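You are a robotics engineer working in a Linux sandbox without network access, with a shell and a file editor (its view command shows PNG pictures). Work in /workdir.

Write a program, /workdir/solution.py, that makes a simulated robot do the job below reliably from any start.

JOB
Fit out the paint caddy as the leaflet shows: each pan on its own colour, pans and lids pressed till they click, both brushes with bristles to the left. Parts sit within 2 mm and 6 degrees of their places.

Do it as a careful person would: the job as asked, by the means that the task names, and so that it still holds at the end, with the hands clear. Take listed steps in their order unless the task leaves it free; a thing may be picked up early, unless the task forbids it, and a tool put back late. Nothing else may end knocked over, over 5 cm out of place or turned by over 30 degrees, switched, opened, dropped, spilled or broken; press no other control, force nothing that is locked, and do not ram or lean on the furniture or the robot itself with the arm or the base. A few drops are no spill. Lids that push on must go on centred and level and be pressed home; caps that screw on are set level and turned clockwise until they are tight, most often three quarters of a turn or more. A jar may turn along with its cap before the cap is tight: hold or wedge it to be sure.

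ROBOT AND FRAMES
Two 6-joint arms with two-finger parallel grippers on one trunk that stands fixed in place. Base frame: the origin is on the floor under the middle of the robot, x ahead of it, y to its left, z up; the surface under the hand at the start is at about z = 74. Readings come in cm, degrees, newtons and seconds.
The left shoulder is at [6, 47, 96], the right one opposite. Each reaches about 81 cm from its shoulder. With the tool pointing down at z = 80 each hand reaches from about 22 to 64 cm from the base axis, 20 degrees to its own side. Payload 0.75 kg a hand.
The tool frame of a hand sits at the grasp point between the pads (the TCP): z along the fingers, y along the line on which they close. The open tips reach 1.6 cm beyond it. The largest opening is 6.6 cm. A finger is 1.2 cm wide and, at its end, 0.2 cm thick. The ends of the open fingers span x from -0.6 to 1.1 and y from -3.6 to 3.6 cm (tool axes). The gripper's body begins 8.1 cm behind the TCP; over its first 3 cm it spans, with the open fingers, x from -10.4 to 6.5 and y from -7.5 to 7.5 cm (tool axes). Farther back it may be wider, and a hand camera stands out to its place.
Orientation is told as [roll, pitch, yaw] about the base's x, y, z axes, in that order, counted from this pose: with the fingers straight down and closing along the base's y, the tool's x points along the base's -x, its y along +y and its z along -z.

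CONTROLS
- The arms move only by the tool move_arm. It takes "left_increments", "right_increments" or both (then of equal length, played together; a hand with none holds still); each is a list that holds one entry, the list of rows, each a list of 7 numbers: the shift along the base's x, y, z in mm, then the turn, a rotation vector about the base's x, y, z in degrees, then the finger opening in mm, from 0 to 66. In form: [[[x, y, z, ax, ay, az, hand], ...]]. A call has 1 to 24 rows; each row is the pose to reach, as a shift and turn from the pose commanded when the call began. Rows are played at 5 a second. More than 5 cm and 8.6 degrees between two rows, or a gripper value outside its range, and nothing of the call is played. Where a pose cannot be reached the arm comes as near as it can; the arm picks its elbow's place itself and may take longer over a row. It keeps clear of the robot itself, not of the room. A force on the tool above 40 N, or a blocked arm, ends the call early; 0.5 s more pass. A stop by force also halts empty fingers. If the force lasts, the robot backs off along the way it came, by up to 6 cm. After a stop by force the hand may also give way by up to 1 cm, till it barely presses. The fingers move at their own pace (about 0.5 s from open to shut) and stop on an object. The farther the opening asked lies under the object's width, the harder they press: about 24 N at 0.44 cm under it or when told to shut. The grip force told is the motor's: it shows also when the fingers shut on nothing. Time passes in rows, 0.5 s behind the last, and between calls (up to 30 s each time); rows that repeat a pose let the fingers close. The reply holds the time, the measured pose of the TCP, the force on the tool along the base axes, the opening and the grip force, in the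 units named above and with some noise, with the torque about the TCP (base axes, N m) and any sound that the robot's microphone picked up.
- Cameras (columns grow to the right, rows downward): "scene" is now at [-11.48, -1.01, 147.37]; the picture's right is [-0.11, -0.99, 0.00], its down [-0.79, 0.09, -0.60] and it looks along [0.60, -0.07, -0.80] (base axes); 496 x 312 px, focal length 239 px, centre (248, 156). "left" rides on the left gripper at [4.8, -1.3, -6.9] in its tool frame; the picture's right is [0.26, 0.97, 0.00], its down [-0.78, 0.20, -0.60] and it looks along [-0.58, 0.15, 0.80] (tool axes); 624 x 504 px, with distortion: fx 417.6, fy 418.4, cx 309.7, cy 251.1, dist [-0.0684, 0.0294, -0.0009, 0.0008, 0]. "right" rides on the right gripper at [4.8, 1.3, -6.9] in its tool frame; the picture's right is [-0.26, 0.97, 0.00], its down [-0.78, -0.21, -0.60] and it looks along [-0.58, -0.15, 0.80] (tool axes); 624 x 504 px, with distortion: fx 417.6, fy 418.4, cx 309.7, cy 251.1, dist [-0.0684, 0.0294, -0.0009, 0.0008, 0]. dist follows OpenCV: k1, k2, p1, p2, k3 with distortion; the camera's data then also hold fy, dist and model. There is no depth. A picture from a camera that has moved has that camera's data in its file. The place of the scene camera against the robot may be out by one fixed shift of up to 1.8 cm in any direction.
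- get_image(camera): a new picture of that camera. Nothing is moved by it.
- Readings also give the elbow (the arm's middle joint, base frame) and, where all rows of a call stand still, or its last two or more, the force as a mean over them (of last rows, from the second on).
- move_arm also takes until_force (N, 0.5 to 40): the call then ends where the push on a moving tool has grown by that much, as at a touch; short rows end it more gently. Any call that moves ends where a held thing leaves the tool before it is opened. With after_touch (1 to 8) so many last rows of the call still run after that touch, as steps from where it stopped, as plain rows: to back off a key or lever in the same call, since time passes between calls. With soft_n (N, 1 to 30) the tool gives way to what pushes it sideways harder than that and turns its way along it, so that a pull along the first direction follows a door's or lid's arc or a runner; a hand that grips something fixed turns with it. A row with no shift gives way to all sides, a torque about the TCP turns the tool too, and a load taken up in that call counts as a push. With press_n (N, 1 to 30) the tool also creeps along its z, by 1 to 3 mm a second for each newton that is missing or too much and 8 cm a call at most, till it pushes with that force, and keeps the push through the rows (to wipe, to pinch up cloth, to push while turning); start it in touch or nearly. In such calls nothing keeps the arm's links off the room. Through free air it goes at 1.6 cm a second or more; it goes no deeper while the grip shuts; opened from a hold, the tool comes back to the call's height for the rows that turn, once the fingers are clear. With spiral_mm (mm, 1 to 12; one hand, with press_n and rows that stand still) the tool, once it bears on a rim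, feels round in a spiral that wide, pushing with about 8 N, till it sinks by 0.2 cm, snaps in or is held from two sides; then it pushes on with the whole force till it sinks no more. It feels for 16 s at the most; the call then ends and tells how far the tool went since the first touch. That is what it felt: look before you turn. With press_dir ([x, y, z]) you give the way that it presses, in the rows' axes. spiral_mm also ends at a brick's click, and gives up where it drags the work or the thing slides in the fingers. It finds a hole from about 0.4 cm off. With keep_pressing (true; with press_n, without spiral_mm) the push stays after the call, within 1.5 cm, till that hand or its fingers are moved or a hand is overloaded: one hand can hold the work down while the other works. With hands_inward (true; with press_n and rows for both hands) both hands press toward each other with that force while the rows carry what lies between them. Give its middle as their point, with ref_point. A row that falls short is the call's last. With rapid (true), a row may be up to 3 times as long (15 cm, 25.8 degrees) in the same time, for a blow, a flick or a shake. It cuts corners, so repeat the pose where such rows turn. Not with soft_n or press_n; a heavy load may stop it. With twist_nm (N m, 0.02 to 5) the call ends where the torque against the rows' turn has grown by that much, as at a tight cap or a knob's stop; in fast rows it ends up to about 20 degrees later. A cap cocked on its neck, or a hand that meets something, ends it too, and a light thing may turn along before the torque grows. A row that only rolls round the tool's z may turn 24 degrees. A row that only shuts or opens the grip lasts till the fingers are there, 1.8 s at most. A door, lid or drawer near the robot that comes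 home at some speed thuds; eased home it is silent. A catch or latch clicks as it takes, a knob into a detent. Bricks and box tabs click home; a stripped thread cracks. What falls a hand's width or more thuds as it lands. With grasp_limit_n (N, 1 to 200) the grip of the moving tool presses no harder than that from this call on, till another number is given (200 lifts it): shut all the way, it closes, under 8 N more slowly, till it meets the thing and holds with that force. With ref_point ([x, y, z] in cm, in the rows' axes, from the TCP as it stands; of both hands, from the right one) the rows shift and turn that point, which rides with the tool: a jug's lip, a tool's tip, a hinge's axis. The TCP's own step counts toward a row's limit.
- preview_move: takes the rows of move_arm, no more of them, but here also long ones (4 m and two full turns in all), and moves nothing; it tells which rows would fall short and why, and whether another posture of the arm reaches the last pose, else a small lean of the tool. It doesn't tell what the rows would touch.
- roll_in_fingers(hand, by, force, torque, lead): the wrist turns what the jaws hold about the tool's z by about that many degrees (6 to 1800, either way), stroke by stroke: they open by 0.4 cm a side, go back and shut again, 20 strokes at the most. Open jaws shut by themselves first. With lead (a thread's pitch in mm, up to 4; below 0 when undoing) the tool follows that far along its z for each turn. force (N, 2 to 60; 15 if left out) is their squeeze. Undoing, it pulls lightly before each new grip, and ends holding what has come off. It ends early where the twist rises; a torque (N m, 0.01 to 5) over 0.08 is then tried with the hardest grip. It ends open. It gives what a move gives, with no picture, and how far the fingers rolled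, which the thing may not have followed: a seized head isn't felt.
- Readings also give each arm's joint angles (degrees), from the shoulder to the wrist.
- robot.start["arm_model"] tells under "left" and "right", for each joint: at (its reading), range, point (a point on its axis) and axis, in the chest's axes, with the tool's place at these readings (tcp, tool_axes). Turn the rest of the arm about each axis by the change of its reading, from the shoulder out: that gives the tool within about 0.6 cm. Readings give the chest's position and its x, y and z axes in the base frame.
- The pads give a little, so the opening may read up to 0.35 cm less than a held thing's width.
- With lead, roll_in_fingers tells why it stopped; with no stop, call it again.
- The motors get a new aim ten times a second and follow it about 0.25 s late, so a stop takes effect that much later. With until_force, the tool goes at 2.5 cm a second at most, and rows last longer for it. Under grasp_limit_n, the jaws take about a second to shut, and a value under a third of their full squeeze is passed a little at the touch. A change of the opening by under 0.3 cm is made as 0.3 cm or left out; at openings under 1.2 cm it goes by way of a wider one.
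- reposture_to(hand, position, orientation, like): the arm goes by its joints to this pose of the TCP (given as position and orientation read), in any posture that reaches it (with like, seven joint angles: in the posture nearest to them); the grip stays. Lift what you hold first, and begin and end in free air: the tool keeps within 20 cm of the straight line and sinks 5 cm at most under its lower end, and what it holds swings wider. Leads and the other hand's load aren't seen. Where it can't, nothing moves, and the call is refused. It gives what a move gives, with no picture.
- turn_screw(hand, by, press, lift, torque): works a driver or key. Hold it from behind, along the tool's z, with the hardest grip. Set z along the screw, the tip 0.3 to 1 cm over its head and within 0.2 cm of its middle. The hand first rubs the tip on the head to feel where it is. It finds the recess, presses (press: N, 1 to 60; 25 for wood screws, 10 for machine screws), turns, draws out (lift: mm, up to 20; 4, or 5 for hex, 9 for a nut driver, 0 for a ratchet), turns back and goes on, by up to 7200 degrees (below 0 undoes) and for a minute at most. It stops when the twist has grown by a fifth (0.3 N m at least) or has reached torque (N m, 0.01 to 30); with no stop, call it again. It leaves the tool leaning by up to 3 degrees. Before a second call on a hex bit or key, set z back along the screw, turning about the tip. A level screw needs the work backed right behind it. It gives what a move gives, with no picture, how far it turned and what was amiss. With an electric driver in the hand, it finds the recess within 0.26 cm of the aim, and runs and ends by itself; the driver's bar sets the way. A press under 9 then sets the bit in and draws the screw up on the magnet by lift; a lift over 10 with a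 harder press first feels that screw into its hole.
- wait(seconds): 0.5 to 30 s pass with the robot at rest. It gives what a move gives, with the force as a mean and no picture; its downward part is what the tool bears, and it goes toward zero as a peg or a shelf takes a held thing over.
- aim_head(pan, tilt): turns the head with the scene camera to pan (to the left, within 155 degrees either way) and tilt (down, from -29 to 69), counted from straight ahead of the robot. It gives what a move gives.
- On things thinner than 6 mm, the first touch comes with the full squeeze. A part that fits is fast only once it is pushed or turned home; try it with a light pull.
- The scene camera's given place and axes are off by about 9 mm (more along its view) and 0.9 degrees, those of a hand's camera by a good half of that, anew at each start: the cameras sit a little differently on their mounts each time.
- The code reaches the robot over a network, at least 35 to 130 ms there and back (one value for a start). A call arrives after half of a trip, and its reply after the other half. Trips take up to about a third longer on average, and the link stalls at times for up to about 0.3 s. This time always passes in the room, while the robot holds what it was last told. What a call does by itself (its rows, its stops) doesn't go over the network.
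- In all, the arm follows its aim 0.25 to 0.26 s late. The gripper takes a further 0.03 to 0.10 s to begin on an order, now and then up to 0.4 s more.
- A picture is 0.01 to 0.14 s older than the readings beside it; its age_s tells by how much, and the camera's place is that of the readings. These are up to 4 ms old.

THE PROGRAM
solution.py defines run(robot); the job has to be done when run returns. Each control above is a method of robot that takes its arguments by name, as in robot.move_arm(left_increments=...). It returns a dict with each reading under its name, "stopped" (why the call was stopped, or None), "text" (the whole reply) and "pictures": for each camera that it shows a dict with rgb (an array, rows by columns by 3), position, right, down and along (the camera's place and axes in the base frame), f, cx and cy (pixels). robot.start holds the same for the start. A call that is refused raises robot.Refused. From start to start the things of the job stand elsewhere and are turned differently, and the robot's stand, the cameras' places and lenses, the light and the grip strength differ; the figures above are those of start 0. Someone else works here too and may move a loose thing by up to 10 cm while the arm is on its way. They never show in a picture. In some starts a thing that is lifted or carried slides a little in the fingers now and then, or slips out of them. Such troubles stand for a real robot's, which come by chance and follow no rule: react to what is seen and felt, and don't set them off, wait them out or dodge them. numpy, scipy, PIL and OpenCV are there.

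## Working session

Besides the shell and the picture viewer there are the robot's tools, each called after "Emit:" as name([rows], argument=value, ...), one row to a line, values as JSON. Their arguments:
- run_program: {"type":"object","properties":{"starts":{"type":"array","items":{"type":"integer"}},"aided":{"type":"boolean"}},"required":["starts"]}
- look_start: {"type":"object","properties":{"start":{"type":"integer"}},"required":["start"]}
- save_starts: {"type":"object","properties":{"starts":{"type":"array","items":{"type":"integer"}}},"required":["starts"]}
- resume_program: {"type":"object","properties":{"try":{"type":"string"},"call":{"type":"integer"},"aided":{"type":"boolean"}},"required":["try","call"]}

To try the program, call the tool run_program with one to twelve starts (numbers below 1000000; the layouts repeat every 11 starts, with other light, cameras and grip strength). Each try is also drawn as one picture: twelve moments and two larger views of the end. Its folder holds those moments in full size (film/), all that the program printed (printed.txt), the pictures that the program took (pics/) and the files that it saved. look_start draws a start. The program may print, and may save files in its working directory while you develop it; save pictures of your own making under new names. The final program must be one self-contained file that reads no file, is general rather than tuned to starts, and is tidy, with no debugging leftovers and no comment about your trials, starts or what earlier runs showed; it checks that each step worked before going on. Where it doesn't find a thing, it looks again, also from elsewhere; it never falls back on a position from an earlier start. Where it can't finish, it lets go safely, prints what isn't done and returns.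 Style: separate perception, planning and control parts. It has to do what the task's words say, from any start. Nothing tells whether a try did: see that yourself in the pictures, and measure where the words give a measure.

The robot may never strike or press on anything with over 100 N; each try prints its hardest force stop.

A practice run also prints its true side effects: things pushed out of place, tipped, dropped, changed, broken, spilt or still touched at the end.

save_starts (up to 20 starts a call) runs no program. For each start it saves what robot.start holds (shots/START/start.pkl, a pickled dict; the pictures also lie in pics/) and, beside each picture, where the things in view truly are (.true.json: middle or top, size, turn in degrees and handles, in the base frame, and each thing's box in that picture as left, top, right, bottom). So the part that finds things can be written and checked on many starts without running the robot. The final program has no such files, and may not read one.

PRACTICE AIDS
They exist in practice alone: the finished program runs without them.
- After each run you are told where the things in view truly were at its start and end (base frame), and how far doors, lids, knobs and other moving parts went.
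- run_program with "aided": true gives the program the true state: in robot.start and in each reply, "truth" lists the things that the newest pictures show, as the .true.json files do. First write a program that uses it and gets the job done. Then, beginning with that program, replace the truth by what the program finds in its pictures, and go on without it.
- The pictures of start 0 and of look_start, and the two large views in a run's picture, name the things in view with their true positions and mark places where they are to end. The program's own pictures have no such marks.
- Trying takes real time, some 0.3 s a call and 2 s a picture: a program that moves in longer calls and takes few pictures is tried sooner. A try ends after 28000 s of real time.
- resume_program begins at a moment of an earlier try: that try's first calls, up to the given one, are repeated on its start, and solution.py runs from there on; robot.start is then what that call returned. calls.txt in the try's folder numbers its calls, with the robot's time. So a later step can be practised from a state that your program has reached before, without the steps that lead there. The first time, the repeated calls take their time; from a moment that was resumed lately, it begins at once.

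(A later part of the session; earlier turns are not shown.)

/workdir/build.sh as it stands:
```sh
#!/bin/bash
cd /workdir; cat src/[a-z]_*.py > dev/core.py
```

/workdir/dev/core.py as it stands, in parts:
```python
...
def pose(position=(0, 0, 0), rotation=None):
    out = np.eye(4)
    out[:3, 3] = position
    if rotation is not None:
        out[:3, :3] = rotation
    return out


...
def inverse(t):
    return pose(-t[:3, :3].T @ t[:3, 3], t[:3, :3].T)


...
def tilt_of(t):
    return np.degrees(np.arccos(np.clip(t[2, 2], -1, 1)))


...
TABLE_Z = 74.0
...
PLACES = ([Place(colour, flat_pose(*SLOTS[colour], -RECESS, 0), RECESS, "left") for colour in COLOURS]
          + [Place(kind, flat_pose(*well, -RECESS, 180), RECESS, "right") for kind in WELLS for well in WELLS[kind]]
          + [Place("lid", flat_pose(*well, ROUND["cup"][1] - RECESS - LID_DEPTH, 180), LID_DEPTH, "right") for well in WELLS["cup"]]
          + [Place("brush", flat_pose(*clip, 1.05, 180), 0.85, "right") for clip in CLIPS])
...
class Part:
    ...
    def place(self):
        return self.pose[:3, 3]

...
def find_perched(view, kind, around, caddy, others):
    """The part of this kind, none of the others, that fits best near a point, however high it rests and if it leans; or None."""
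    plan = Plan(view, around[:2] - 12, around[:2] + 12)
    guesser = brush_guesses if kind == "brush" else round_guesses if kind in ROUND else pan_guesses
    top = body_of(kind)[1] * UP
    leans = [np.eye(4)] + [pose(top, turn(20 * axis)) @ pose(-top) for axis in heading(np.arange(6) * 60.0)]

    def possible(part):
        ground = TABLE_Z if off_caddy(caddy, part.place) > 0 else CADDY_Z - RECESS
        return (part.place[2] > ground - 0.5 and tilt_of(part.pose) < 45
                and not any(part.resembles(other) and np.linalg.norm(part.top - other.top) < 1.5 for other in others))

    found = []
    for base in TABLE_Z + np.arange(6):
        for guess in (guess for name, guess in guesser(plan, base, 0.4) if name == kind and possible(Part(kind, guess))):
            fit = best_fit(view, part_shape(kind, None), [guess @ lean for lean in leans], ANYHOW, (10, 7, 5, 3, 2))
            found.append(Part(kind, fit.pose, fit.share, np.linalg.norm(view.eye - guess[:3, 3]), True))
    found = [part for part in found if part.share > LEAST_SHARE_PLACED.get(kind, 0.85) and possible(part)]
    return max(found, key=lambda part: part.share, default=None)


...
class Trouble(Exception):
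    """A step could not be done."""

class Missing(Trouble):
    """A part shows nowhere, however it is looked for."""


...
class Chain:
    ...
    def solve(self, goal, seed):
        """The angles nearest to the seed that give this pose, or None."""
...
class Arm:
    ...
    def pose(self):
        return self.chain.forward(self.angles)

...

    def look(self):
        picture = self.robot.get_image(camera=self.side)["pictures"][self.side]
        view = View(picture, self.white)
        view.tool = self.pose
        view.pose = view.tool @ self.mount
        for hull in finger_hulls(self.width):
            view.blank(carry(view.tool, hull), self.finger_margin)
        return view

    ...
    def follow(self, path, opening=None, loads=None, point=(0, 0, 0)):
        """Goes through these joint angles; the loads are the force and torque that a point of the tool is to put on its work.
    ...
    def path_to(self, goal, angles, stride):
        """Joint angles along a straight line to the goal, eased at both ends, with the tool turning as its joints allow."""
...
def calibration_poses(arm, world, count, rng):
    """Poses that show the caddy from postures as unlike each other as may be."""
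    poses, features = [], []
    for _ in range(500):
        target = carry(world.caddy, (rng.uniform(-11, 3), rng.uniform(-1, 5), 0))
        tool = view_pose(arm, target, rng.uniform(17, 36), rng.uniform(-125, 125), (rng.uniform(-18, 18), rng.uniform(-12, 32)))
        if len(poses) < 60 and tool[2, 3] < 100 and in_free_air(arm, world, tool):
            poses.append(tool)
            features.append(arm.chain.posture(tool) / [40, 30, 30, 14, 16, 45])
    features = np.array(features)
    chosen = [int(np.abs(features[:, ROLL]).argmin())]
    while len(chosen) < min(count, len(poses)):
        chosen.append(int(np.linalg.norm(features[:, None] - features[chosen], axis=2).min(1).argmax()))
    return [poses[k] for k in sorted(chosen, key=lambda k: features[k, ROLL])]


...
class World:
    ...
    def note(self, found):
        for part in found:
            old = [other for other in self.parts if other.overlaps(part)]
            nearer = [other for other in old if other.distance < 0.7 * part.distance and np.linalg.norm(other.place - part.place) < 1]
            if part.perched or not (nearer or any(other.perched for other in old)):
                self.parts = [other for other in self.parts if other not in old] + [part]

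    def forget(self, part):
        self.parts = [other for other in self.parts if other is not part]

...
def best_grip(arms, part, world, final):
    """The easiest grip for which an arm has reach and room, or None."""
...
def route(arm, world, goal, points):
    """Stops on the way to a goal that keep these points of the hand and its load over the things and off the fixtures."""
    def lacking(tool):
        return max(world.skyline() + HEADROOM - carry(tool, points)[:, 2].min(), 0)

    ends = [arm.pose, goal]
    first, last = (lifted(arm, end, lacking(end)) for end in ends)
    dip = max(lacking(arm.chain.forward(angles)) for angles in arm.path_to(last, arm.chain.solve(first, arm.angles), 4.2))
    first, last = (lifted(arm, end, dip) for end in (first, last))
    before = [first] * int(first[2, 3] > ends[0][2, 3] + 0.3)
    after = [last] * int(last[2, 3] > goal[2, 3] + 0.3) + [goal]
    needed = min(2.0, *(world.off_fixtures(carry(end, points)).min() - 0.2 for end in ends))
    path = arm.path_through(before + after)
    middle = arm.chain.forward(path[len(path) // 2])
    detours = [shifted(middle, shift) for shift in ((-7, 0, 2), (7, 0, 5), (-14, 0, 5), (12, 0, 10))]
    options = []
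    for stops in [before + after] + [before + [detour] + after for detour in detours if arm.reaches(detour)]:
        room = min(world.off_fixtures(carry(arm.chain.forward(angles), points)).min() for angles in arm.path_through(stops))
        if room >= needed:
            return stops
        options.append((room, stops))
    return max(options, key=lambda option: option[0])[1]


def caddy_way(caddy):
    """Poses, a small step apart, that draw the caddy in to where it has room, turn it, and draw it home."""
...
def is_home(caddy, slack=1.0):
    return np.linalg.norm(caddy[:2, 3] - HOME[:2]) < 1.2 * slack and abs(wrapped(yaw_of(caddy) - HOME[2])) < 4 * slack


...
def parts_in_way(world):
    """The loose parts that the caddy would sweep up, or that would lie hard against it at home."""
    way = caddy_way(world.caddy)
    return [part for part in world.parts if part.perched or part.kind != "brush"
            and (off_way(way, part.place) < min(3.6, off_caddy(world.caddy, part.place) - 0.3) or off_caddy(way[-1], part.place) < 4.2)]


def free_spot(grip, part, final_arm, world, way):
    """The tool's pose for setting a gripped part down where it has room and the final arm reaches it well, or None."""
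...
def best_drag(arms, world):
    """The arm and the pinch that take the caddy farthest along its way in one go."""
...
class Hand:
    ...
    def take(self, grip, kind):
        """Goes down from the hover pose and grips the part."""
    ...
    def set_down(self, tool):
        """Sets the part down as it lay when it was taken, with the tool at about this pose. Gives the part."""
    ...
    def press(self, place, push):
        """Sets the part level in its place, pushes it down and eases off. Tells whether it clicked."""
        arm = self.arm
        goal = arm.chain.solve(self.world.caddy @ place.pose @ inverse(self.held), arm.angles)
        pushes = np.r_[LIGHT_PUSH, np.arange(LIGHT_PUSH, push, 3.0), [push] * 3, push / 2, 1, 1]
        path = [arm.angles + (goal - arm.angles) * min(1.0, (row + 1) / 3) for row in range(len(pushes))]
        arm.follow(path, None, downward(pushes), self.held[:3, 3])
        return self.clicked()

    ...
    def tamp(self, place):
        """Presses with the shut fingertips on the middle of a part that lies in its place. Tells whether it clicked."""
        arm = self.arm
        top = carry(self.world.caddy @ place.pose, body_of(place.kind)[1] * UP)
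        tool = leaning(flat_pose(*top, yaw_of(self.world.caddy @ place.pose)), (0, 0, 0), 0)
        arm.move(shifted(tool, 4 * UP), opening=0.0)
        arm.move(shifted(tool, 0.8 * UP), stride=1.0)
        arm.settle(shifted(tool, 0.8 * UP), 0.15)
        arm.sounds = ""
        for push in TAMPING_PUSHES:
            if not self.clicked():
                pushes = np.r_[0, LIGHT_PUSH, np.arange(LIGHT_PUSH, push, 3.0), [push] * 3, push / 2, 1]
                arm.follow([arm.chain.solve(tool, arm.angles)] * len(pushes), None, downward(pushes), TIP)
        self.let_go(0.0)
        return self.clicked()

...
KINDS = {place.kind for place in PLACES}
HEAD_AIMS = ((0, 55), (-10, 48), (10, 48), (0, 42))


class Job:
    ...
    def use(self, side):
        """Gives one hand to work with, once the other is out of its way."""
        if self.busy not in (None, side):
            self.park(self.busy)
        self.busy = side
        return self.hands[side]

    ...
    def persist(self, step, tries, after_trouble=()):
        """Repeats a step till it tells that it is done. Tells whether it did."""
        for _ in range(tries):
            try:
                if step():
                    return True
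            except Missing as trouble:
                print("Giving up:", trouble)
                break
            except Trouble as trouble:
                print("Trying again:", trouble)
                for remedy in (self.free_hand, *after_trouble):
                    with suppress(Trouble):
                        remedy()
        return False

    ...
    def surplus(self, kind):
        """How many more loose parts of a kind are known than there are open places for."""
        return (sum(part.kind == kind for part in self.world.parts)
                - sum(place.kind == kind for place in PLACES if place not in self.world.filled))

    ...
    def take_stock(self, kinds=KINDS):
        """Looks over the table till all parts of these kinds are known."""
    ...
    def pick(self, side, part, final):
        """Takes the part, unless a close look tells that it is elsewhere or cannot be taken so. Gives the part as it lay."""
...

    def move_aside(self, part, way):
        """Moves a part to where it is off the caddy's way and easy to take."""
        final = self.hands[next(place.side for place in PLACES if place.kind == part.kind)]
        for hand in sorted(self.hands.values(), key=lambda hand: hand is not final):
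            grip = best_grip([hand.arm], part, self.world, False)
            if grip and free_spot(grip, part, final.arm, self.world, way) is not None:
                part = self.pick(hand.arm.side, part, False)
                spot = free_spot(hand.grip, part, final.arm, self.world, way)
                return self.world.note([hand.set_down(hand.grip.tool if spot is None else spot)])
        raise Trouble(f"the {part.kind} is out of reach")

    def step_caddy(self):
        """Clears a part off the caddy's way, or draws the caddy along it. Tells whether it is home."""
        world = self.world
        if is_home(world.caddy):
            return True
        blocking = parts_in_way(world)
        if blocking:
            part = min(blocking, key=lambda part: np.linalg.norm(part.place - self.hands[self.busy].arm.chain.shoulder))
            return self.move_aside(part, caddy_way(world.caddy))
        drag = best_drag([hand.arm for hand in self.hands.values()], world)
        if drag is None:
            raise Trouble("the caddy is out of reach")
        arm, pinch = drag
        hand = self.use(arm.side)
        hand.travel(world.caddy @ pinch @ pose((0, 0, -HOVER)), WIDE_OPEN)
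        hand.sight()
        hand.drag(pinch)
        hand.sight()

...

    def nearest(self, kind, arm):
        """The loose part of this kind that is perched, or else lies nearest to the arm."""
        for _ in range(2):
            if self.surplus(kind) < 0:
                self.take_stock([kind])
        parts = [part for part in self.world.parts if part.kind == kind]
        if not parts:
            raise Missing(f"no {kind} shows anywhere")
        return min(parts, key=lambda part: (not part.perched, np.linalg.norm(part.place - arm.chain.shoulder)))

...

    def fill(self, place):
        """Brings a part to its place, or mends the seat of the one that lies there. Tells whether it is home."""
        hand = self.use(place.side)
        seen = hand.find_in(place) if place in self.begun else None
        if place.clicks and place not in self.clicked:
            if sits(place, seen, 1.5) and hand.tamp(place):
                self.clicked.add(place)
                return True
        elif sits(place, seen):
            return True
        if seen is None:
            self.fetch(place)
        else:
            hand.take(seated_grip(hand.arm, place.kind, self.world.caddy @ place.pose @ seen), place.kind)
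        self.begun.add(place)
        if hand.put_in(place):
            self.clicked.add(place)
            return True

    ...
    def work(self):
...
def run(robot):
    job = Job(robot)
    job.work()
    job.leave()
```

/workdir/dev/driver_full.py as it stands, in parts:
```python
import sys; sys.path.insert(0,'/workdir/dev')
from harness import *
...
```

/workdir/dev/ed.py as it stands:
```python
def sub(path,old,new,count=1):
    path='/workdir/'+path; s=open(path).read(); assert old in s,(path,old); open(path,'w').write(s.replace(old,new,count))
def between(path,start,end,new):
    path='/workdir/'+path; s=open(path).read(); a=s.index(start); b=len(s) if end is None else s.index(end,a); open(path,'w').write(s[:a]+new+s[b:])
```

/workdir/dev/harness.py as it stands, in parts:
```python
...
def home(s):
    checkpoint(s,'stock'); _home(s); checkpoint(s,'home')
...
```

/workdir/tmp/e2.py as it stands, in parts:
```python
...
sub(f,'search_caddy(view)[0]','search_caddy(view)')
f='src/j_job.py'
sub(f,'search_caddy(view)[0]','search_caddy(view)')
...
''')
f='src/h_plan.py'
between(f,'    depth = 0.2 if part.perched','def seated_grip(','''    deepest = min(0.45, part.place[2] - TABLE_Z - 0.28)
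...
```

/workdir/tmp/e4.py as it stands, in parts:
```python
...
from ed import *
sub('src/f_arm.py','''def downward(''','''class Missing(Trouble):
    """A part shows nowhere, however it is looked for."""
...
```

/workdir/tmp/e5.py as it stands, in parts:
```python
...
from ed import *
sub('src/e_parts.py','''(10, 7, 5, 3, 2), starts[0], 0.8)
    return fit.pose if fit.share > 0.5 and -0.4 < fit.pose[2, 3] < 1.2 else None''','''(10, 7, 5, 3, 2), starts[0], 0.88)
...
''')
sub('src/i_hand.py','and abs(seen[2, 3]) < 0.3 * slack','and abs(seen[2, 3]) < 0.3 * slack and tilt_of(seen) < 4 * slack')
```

```bash
cd /workdir; cp -r src tmp/src_028; cat > tmp/e1.py <<'EOF'
import sys; sys.path.insert(0,'/workdir/dev')
from ed import sub, between
sub('src/f_arm.py','''class Missing(Trouble):
    """A part shows nowhere, however it is looked for."""
''','''class Hopeless(Trouble):
    """A step is not worth another try: its part shows nowhere, or cannot be taken where it lies."""


class OutOfTime(Exception):
    """The job has taken so long that it is given up."""
''')
sub('src/f_arm.py','''    def look(self):
''','''    def angles_for(self, goal):
        """The joint angles, nearest to the present ones, that give this pose."""
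        angles = self.chain.solve(goal, self.angles)
        if angles is None:
            raise Trouble(f"the {self.side} arm cannot reach {goal[:3, 3].round(1)}")
        return angles

    def look(self):
''')
sub('src/h_plan.py','arm.path_to(last, arm.chain.solve(first, arm.angles), 4.2)','arm.path_to(last, arm.angles_for(first), 4.2)')
sub('src/i_hand.py','goal = arm.chain.solve(self.world.caddy @ place.pose @ inverse(self.held), arm.angles)','goal = arm.angles_for(self.world.caddy @ place.pose @ inverse(self.held))')
sub('src/i_hand.py','arm.follow([arm.chain.solve(tool, arm.angles)] * len(pushes)','arm.follow([arm.angles_for(tool)] * len(pushes)')
sub('src/g_views.py','''    features = np.array(features)
''','''    if not poses:
        return []
    features = np.array(features)
''')
sub('src/e_parts.py','''        return (part.place[2] > ground - 0.5 and tilt_of(part.pose) < 45
''','''        return (ground - 0.5 < part.place[2] < TABLE_Z + 4.5 and tilt_of(part.pose) < 45
''')
sub('src/e_parts.py','for base in TABLE_Z + np.arange(6):','for base in TABLE_Z + np.arange(5):')
sub('src/j_job.py','''HEAD_AIMS = ((0, 55), (-10, 48), (10, 48), (0, 42))
''','''HEAD_AIMS = ((0, 55), (-10, 48), (10, 48), (0, 42))
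TIME_LIMIT = 2400.0     # s
''')
sub('src/j_job.py','''        """Gives one hand to work with, once the other is out of its way."""
''','''        """Gives one hand to work with, once the other is out of its way."""
        if max(hand.arm.reply["t"] for hand in self.hands.values()) > self.robot.start["t"] + TIME_LIMIT:
            raise OutOfTime
''')
sub('src/j_job.py','except Missing as trouble:','except Hopeless as trouble:')
between('src/j_job.py','    def move_aside(self, part, way):','        drag = best_drag(','''    def move_aside(self, part, way):
        """Moves a part to where it is off the caddy's way and easy to take. Tells whether a hand could."""
        final = self.hands[next(place.side for place in PLACES if place.kind == part.kind)]
        for hand in sorted(self.hands.values(), key=lambda hand: hand is not final):
            grip = best_grip([hand.arm], part, self.world, False)
            if grip and free_spot(grip, part, final.arm, self.world, way) is not None:
                part = self.pick(hand.arm.side, part, False)
                spot = free_spot(hand.grip, part, final.arm, self.world, way)
                self.world.note([hand.set_down(hand.grip.tool if spot is None else spot)])
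                return True
        return False

    def step_caddy(self):
        """Clears a part off the caddy's way, or draws the caddy along it. Tells whether it is home."""
        world, shoulder = self.world, self.hands[self.busy].arm.chain.shoulder
        if is_home(world.caddy):
            return True
        blocking = sorted(parts_in_way(world), key=lambda part: np.linalg.norm(part.place - shoulder))
        if any(self.move_aside(part, caddy_way(world.caddy)) for part in blocking):
            return False
''')
between('src/j_job.py','    def nearest(self, kind, arm):','    def fill(self, place):','''    def loose(self, kind, arm):
        """The loose parts of this kind: perched ones first, then by how near to the arm they lie."""
        for _ in range(2):
            if self.surplus(kind) < 0:
                self.take_stock([kind])
        parts = [part for part in self.world.parts if part.kind == kind]
        if not parts:
            raise Hopeless(f"no {kind} shows anywhere")
        return sorted(parts, key=lambda part: (not part.perched, np.linalg.norm(part.place - arm.chain.shoulder)))

    def fetch(self, place):
        """Takes a part for this place with the grip that puts it in.

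        One that cannot be taken so is moved first; if none can be moved either, the first is looked for anew.
        """
        arm = self.hands[place.side].arm
        for _ in range(6):
            parts = self.loose(place.kind, arm)
            for part in parts:
                if best_grip([arm], part, self.world, True):
                    return self.pick(place.side, part, True)
                if self.move_aside(part, [self.world.caddy]):
                    break
            else:
                self.world.forget(parts[0])
                self.last_left[place.kind] = parts[0].place
        raise Hopeless(f"no {place.kind} can be taken where it lies")

''')
sub('src/j_job.py','''    job.work()
''','''    with suppress(OutOfTime):
        job.work()
''')
EOF
python3 tmp/e1.py && ./build.sh && grep -n "Missing\|nearest(" dev/core.py; grep -n "Missing\|nearest\|move_aside" dev/harness.py dev/driver_full.py dev/chaos.py; cat dev/harness.py; cat dev/driver_full.py
```

```text
"""dev only: run a Job with tracing and checkpoints"""
from rec import *
import traceback
def truths(kind):
    return [t for t in (Rec.now.last.get('truth') or []) if kind_of(t)==kind]
def log(*a): 
    with open('trace.txt','a') as f: print(f'[{Rec.now.n}]',*a,file=f)
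def checkpoint(job,name):
    r=job.robot; job.robot=None
    for h in job.hands.values(): h.arm.robot=None; h.arm._reply=h.arm.reply; h.arm.reply={k:v for k,v in h.arm.reply.items() if k!='pictures'}
    try: pickle.dump((r.n,job),open(f'ck_{name}.pkl','wb'))
    finally:
        job.robot=r
        for h in job.hands.values(): h.arm.robot=r; h.arm.reply=h.arm.__dict__.pop('_reply')
    log('CHECKPOINT',name,r.n)
def restore(robot,run,name):
    n,job=pickle.load(open(f'/workdir/runs/{run}/ck_{name}.pkl','rb')); r=Rec(robot,n); job.robot=r
    for h in job.hands.values(): h.arm.robot=r; h.arm.__dict__.pop('_reply',None)
    same=lambda q: next(p for p in PLACES if p.kind==q.kind and np.allclose(p.pose[:2,3],q.pose[:2,3],atol=.5))
    r.job=job; job.__dict__.setdefault('last_left',{}); job.world.filled=[same(q) for q in job.world.filled]; job.begun={same(q) for q in job.begun}; job.clicked={same(q) for q in job.clicked}
    return r,job
LAST={}
def keep(name):
    f=getattr(core,name)
    def g(*a,**k): LAST[name]=r=f(*a,**k); return r
    setattr(core,name,g)
for _n in ('fit_held','track_caddy','best_fit','calibrate','brush_shift'): keep(_n)
def trace(cls,name,show=lambda s,a,r:''):
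    f=getattr(cls,name)
    def g(s,*a,**k):
        old=Rec.now.tag; Rec.now.tag=name if name not in('watch',) else old
        try: r=f(s,*a,**k)
        except Trouble as e: log(name,'TROUBLE',e); raise
        finally: Rec.now.tag=old
        log(name,show(s,a,r)); return r
    setattr(cls,name,g)
P=lambda p: p and f'{p.kind}({p.place[0]:.1f},{p.place[1]:.1f}) s{p.share:.2f} d{p.distance:.0f}'
CD=lambda c: f'({c[0,3]:.2f},{c[1,3]:.2f},{c[2,3]:.2f},{yaw_of(c):.1f})'
def tc(): return [(t['centre'][:2],t['yaw']) for t in truths('caddy')]
trace(Job,'survey',lambda s,a,r:f'{a[0]} {len(s.world.parts)} parts; off {[(k,s.surplus(k)) for k in {p.kind for p in PLACES} if s.surplus(k)]}')
trace(Job,'inspect',lambda s,a,r:f'{np.round(a[0][:2])} -> {[P(p) for p in r if np.linalg.norm(p.place-a[0])<4]}')
trace(Job,'close_look',lambda s,a,r:f'{P(a[1])} -> {PP(r) if a[1].perched else P(r)}')
trace(Hand,'take',lambda s,a,r:f'{a[1]} w{s.width} lean {tilt_of(a[0].tool@np.diag([1,-1,-1,1])):.0f} skew {a[0].skew} off {s.held[:3,3]-a[0].held[:3,3]}')
PP=lambda p: p and f'{p.kind} {p.place} tilt {tilt_of(p.pose):.0f} yaw {yaw_of(p.pose):.0f} s{p.share:.2f} perched {p.perched}'
trace(Job,'seek_fallen',lambda s,a,r:f'{a[0]} {a[1]} -> {PP(r)} T{[(t["centre"],t["foot_top_z"][0],t["tilt"]) for t in truths(a[0])]}')
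trace(Job,'refind_caddy',lambda s,a,r:f'{CD(s.world.caddy)} truth {tc()}')
trace(Hand,'set_down',lambda s,a,r:P(r))
trace(Hand,'sight',lambda s,a,r:f'{CD(s.world.caddy)} truth {tc()}')
trace(Hand,'drag',lambda s,a,r:f'{s.arm.side} got {CD(s.world.caddy)}')
def _watch(s,a,r):
    o=f'caddy {CD(s.world.caddy)} s{LAST["track_caddy"].share:.2f} n{LAST["track_caddy"].count}'
    if s.kind and s.kind!='brush': o+=f' held {s.held[:3,3]} {turn_of(s.held[:3,:3]@TOOL_DOWN).round(1)} s{LAST["fit_held"].share:.2f}'
    if s.kind and getattr(s,'place',None): o+=f' rel {gap(np.eye(4),inverse(s.mouth(s.place))@s.arm.pose@s.held)}'
    if s.kind: o+=f' T{[(t["foot_top_z"][0],t["tilt"]) for t in truths(s.kind) if np.linalg.norm(t["centre"]-s.arm.pose[:3,3])<4]}'
    return o
trace(Hand,'watch',_watch)
_play=Arm.play
def play(s,c):
    try: _play(s,c)
    finally:
        e=[x for x in extra(s.reply) if 'picture' not in x and 'stops so far' not in x]
        if e or s.reply['stopped']: log('   TEXT',s.reply['stopped'],e)
Arm.play=play
trace(Hand,'press',lambda s,a,r:f'{a[1]} {r} F{s.arm.reply[s.arm.side+"_wrist_force"]} rel {gap(np.eye(4),inverse(s.world.caddy@a[0].pose)@s.arm.pose@s.held)}')
trace(Hand,'enter',lambda s,a,r:f'{s.kind} {a[1]} {r} sunk {s.sunk(a[0]):.2f}')

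_put_in=Hand.put_in
def put_in(s,place):
    s.place=place; job=Rec.now.job; checkpoint(job,f'held{PLACES.index(place)}'); return _put_in(s,place)
Hand.put_in=put_in
def rel_truth(place):
    c=truths('caddy')
    if not c: return None
    C=flat_pose(*c[0]['centre'][:2],CADDY_Z,c[0]['yaw']+90*0)
    return [(t['centre'],t['foot_top_z'],t['tilt'],t['yaw']) for t in truths(place.kind) if np.linalg.norm((np.array(t['centre'])-carry(Rec.now.job.world.caddy,place.pose[:3,3]))[:2])<2.5]
trace(Hand,'find_in',lambda s,a,r:f'{a[0].kind} sits={sits(a[0],r)} {None if r is None else gap(np.eye(4),r)} s{LAST["best_fit"].share:.2f} T{rel_truth(a[0])} {tc()}')
trace(Hand,'tamp',lambda s,a,r:f'{a[0].kind} {r}')
trace(Hand,'true_up',lambda s,a,r:f'rel {gap(np.eye(4),inverse(s.world.caddy@a[0].pose)@s.arm.pose@s.held)}')
trace(Job,'fill',lambda s,a,r:f'{a[0].kind} {r}')
trace(Job,'gather_sights',lambda s,a,r:f'{a[0]} n{len(a[2])} cost {r.cost:.0f} split {r.split} {CD(r.last)} truth {tc()} {r.offsets.ravel()}')
_complete=Job.complete
def complete(s,place):
    try: return _complete(s,place)
    finally: checkpoint(s,f'done{PLACES.index(place)}')
Job.complete=complete
_home=Job.bring_caddy_home
def home(s):
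    checkpoint(s,'stock'); _home(s); checkpoint(s,'home')
Job.bring_caddy_home=home
def drive(robot,action,restored=None):
    if restored: robot,job=restore(robot,*restored)
    else: robot=Rec(robot); job=robot.job=Job(robot)
    try:
        action(job)
        job.leave()
    except Exception: log(traceback.format_exc()); print('CRASH',traceback.format_exc())
    finally: robot.save()
import sys; sys.path.insert(0,'/workdir/dev')
from harness import *
def run(robot):
    drive(robot,lambda job: job.work())
```

```bash
cd /workdir; cat > tmp/e2.py <<'EOF'
import sys; sys.path.insert(0,'/workdir/dev')
from ed import sub, between
between('src/j_job.py','    def fetch(self, place):','    def fill(self, place):','''    def make_room(self, part):
        """For a part that cannot be taken: moves a neighbour off or, failing that, has the part looked for anew."""
        crowding = [other for other in self.world.parts if other.kind not in (part.kind, "brush")
                    and np.linalg.norm(other.place - part.place) < 6]
        if part.perched or not any(self.move_aside(other, [self.world.caddy]) for other in crowding):
            self.world.forget(part)
            self.last_left[part.kind] = part.place

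    def fetch(self, place):
        """Takes a part for this place with the grip that puts it in, moving it first if it cannot be taken so."""
        arm = self.hands[place.side].arm
        for _ in range(6):
            parts = self.loose(place.kind, arm)
            for part in parts:
                if best_grip([arm], part, self.world, True):
                    return self.pick(place.side, part, True)
                if self.move_aside(part, [self.world.caddy]):
                    break
            else:
                self.make_room(parts[0])
        raise Hopeless(f"no {place.kind} can be taken where it lies")

''')
EOF
python3 tmp/e2.py && ./build.sh && cp dev/core.py solution.py && cat > tmp/unused.py <<'EOF'
import ast,re,sys
src=open('/workdir/solution.py').read(); t=ast.parse(src)
names=set()
for n in ast.walk(t):
    if isinstance(n,(ast.FunctionDef,ast.ClassDef)): names.add(n.name)
    if isinstance(n,ast.Assign):
        for x in ast.walk(n):
            if isinstance(x,ast.Name) and isinstance(x.ctx,ast.Store): names.add(x.id)
            if isinstance(x,ast.Attribute) and isinstance(x.ctx,ast.Store): names.add(x.attr)
    if isinstance(n,(ast.Import,ast.ImportFrom)):
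        for a in n.names: names.add(a.asname or a.name)
for k in sorted(names):
    if len(re.findall(r'\b'+re.escape(k)+r'\b',src))<2: print('once:',k)
import builtins,symtable
top=symtable.symtable(src,'s','exec'); g={s.get_name() for s in top.get_symbols() if s.is_assigned() or s.is_imported() or s.is_namespace()}
def walk(tb):
    for s in tb.get_symbols():
        if s.is_global() and s.get_name() not in g and not hasattr(builtins,s.get_name()): print('undefined',s.get_name(),tb.get_name())
        if tb.get_type()=='function' and s.is_local() and not s.is_referenced() and not s.get_name().startswith(('_','.')) and not any(s.get_name() in c.get_identifiers() for c in tb.get_children()): print('unused local',s.get_name(),tb.get_name())
    for c in tb.get_children(): walk(c)
walk(top)
print(max(map(len,src.splitlines())), sum(len(l)>135 for l in src.splitlines()), len(src.splitlines()))
print([l for l in src.splitlines() if re.search(r'\bopen\(|print\(|truth|trial|start 0|pickle',l)])
EOF
python3 tmp/unused.py; cd /workdir && python3 -c "import solution"
```

```text
unused local name genexpr
unused local near held_white_edges
unused local sine brush_edges
unused local owner caddy_edges
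unused local seated caddy_patches
unused local opening finger_hulls
unused local blade finger_hulls
unused local root finger_hulls
unused local opening hand_points
unused local back hand_points
unused local front hand_points
unused local thick hand_points
unused local self sample
unused local seen search_caddy
unused local clear search_caddy
unused local pixels find_leaflet
unused local filled find_caddy
undefined self top
unused local xx __init__
unused local xy __init__
unused local yy __init__
unused local sizes __init__
unused local top pan_guesses
unused local onward fit_part
unused local caddy find_parts
unused local top find_perched
unused local middle fit_held
unused local origin play
unused local angles shortest_tour
unused local part forget
unused local but off_things
unused local span off_things
unused local final best_grip
unused local rise lifted
unused local inward lifted
unused local middle route
unused local points off_way
unused local way parts_in_way
unused local place corners
unused local goal press
150 6 2278
['            trial = pose(view.eye + (start[:3, 3] - view.eye) * scale, turn([0, 0, spin]) @ start[:3, :3])', '            cells = ((view.project(carry(trial, points)) + 0.5) / stride).astype(int) + pad', '                middle = view.project(carry(trial, points[inside]).mean(0))', '                best = (score.max(), pose(view.eye + swing @ (trial[:3, 3] - view.eye), swing @ trial[:3, :3]))', '                print("Giving up:", trouble)', '                print("Trying again:", trouble)', '        print("Not done: " + ", ".join(left) if left else "The caddy is fitted out.")']
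```

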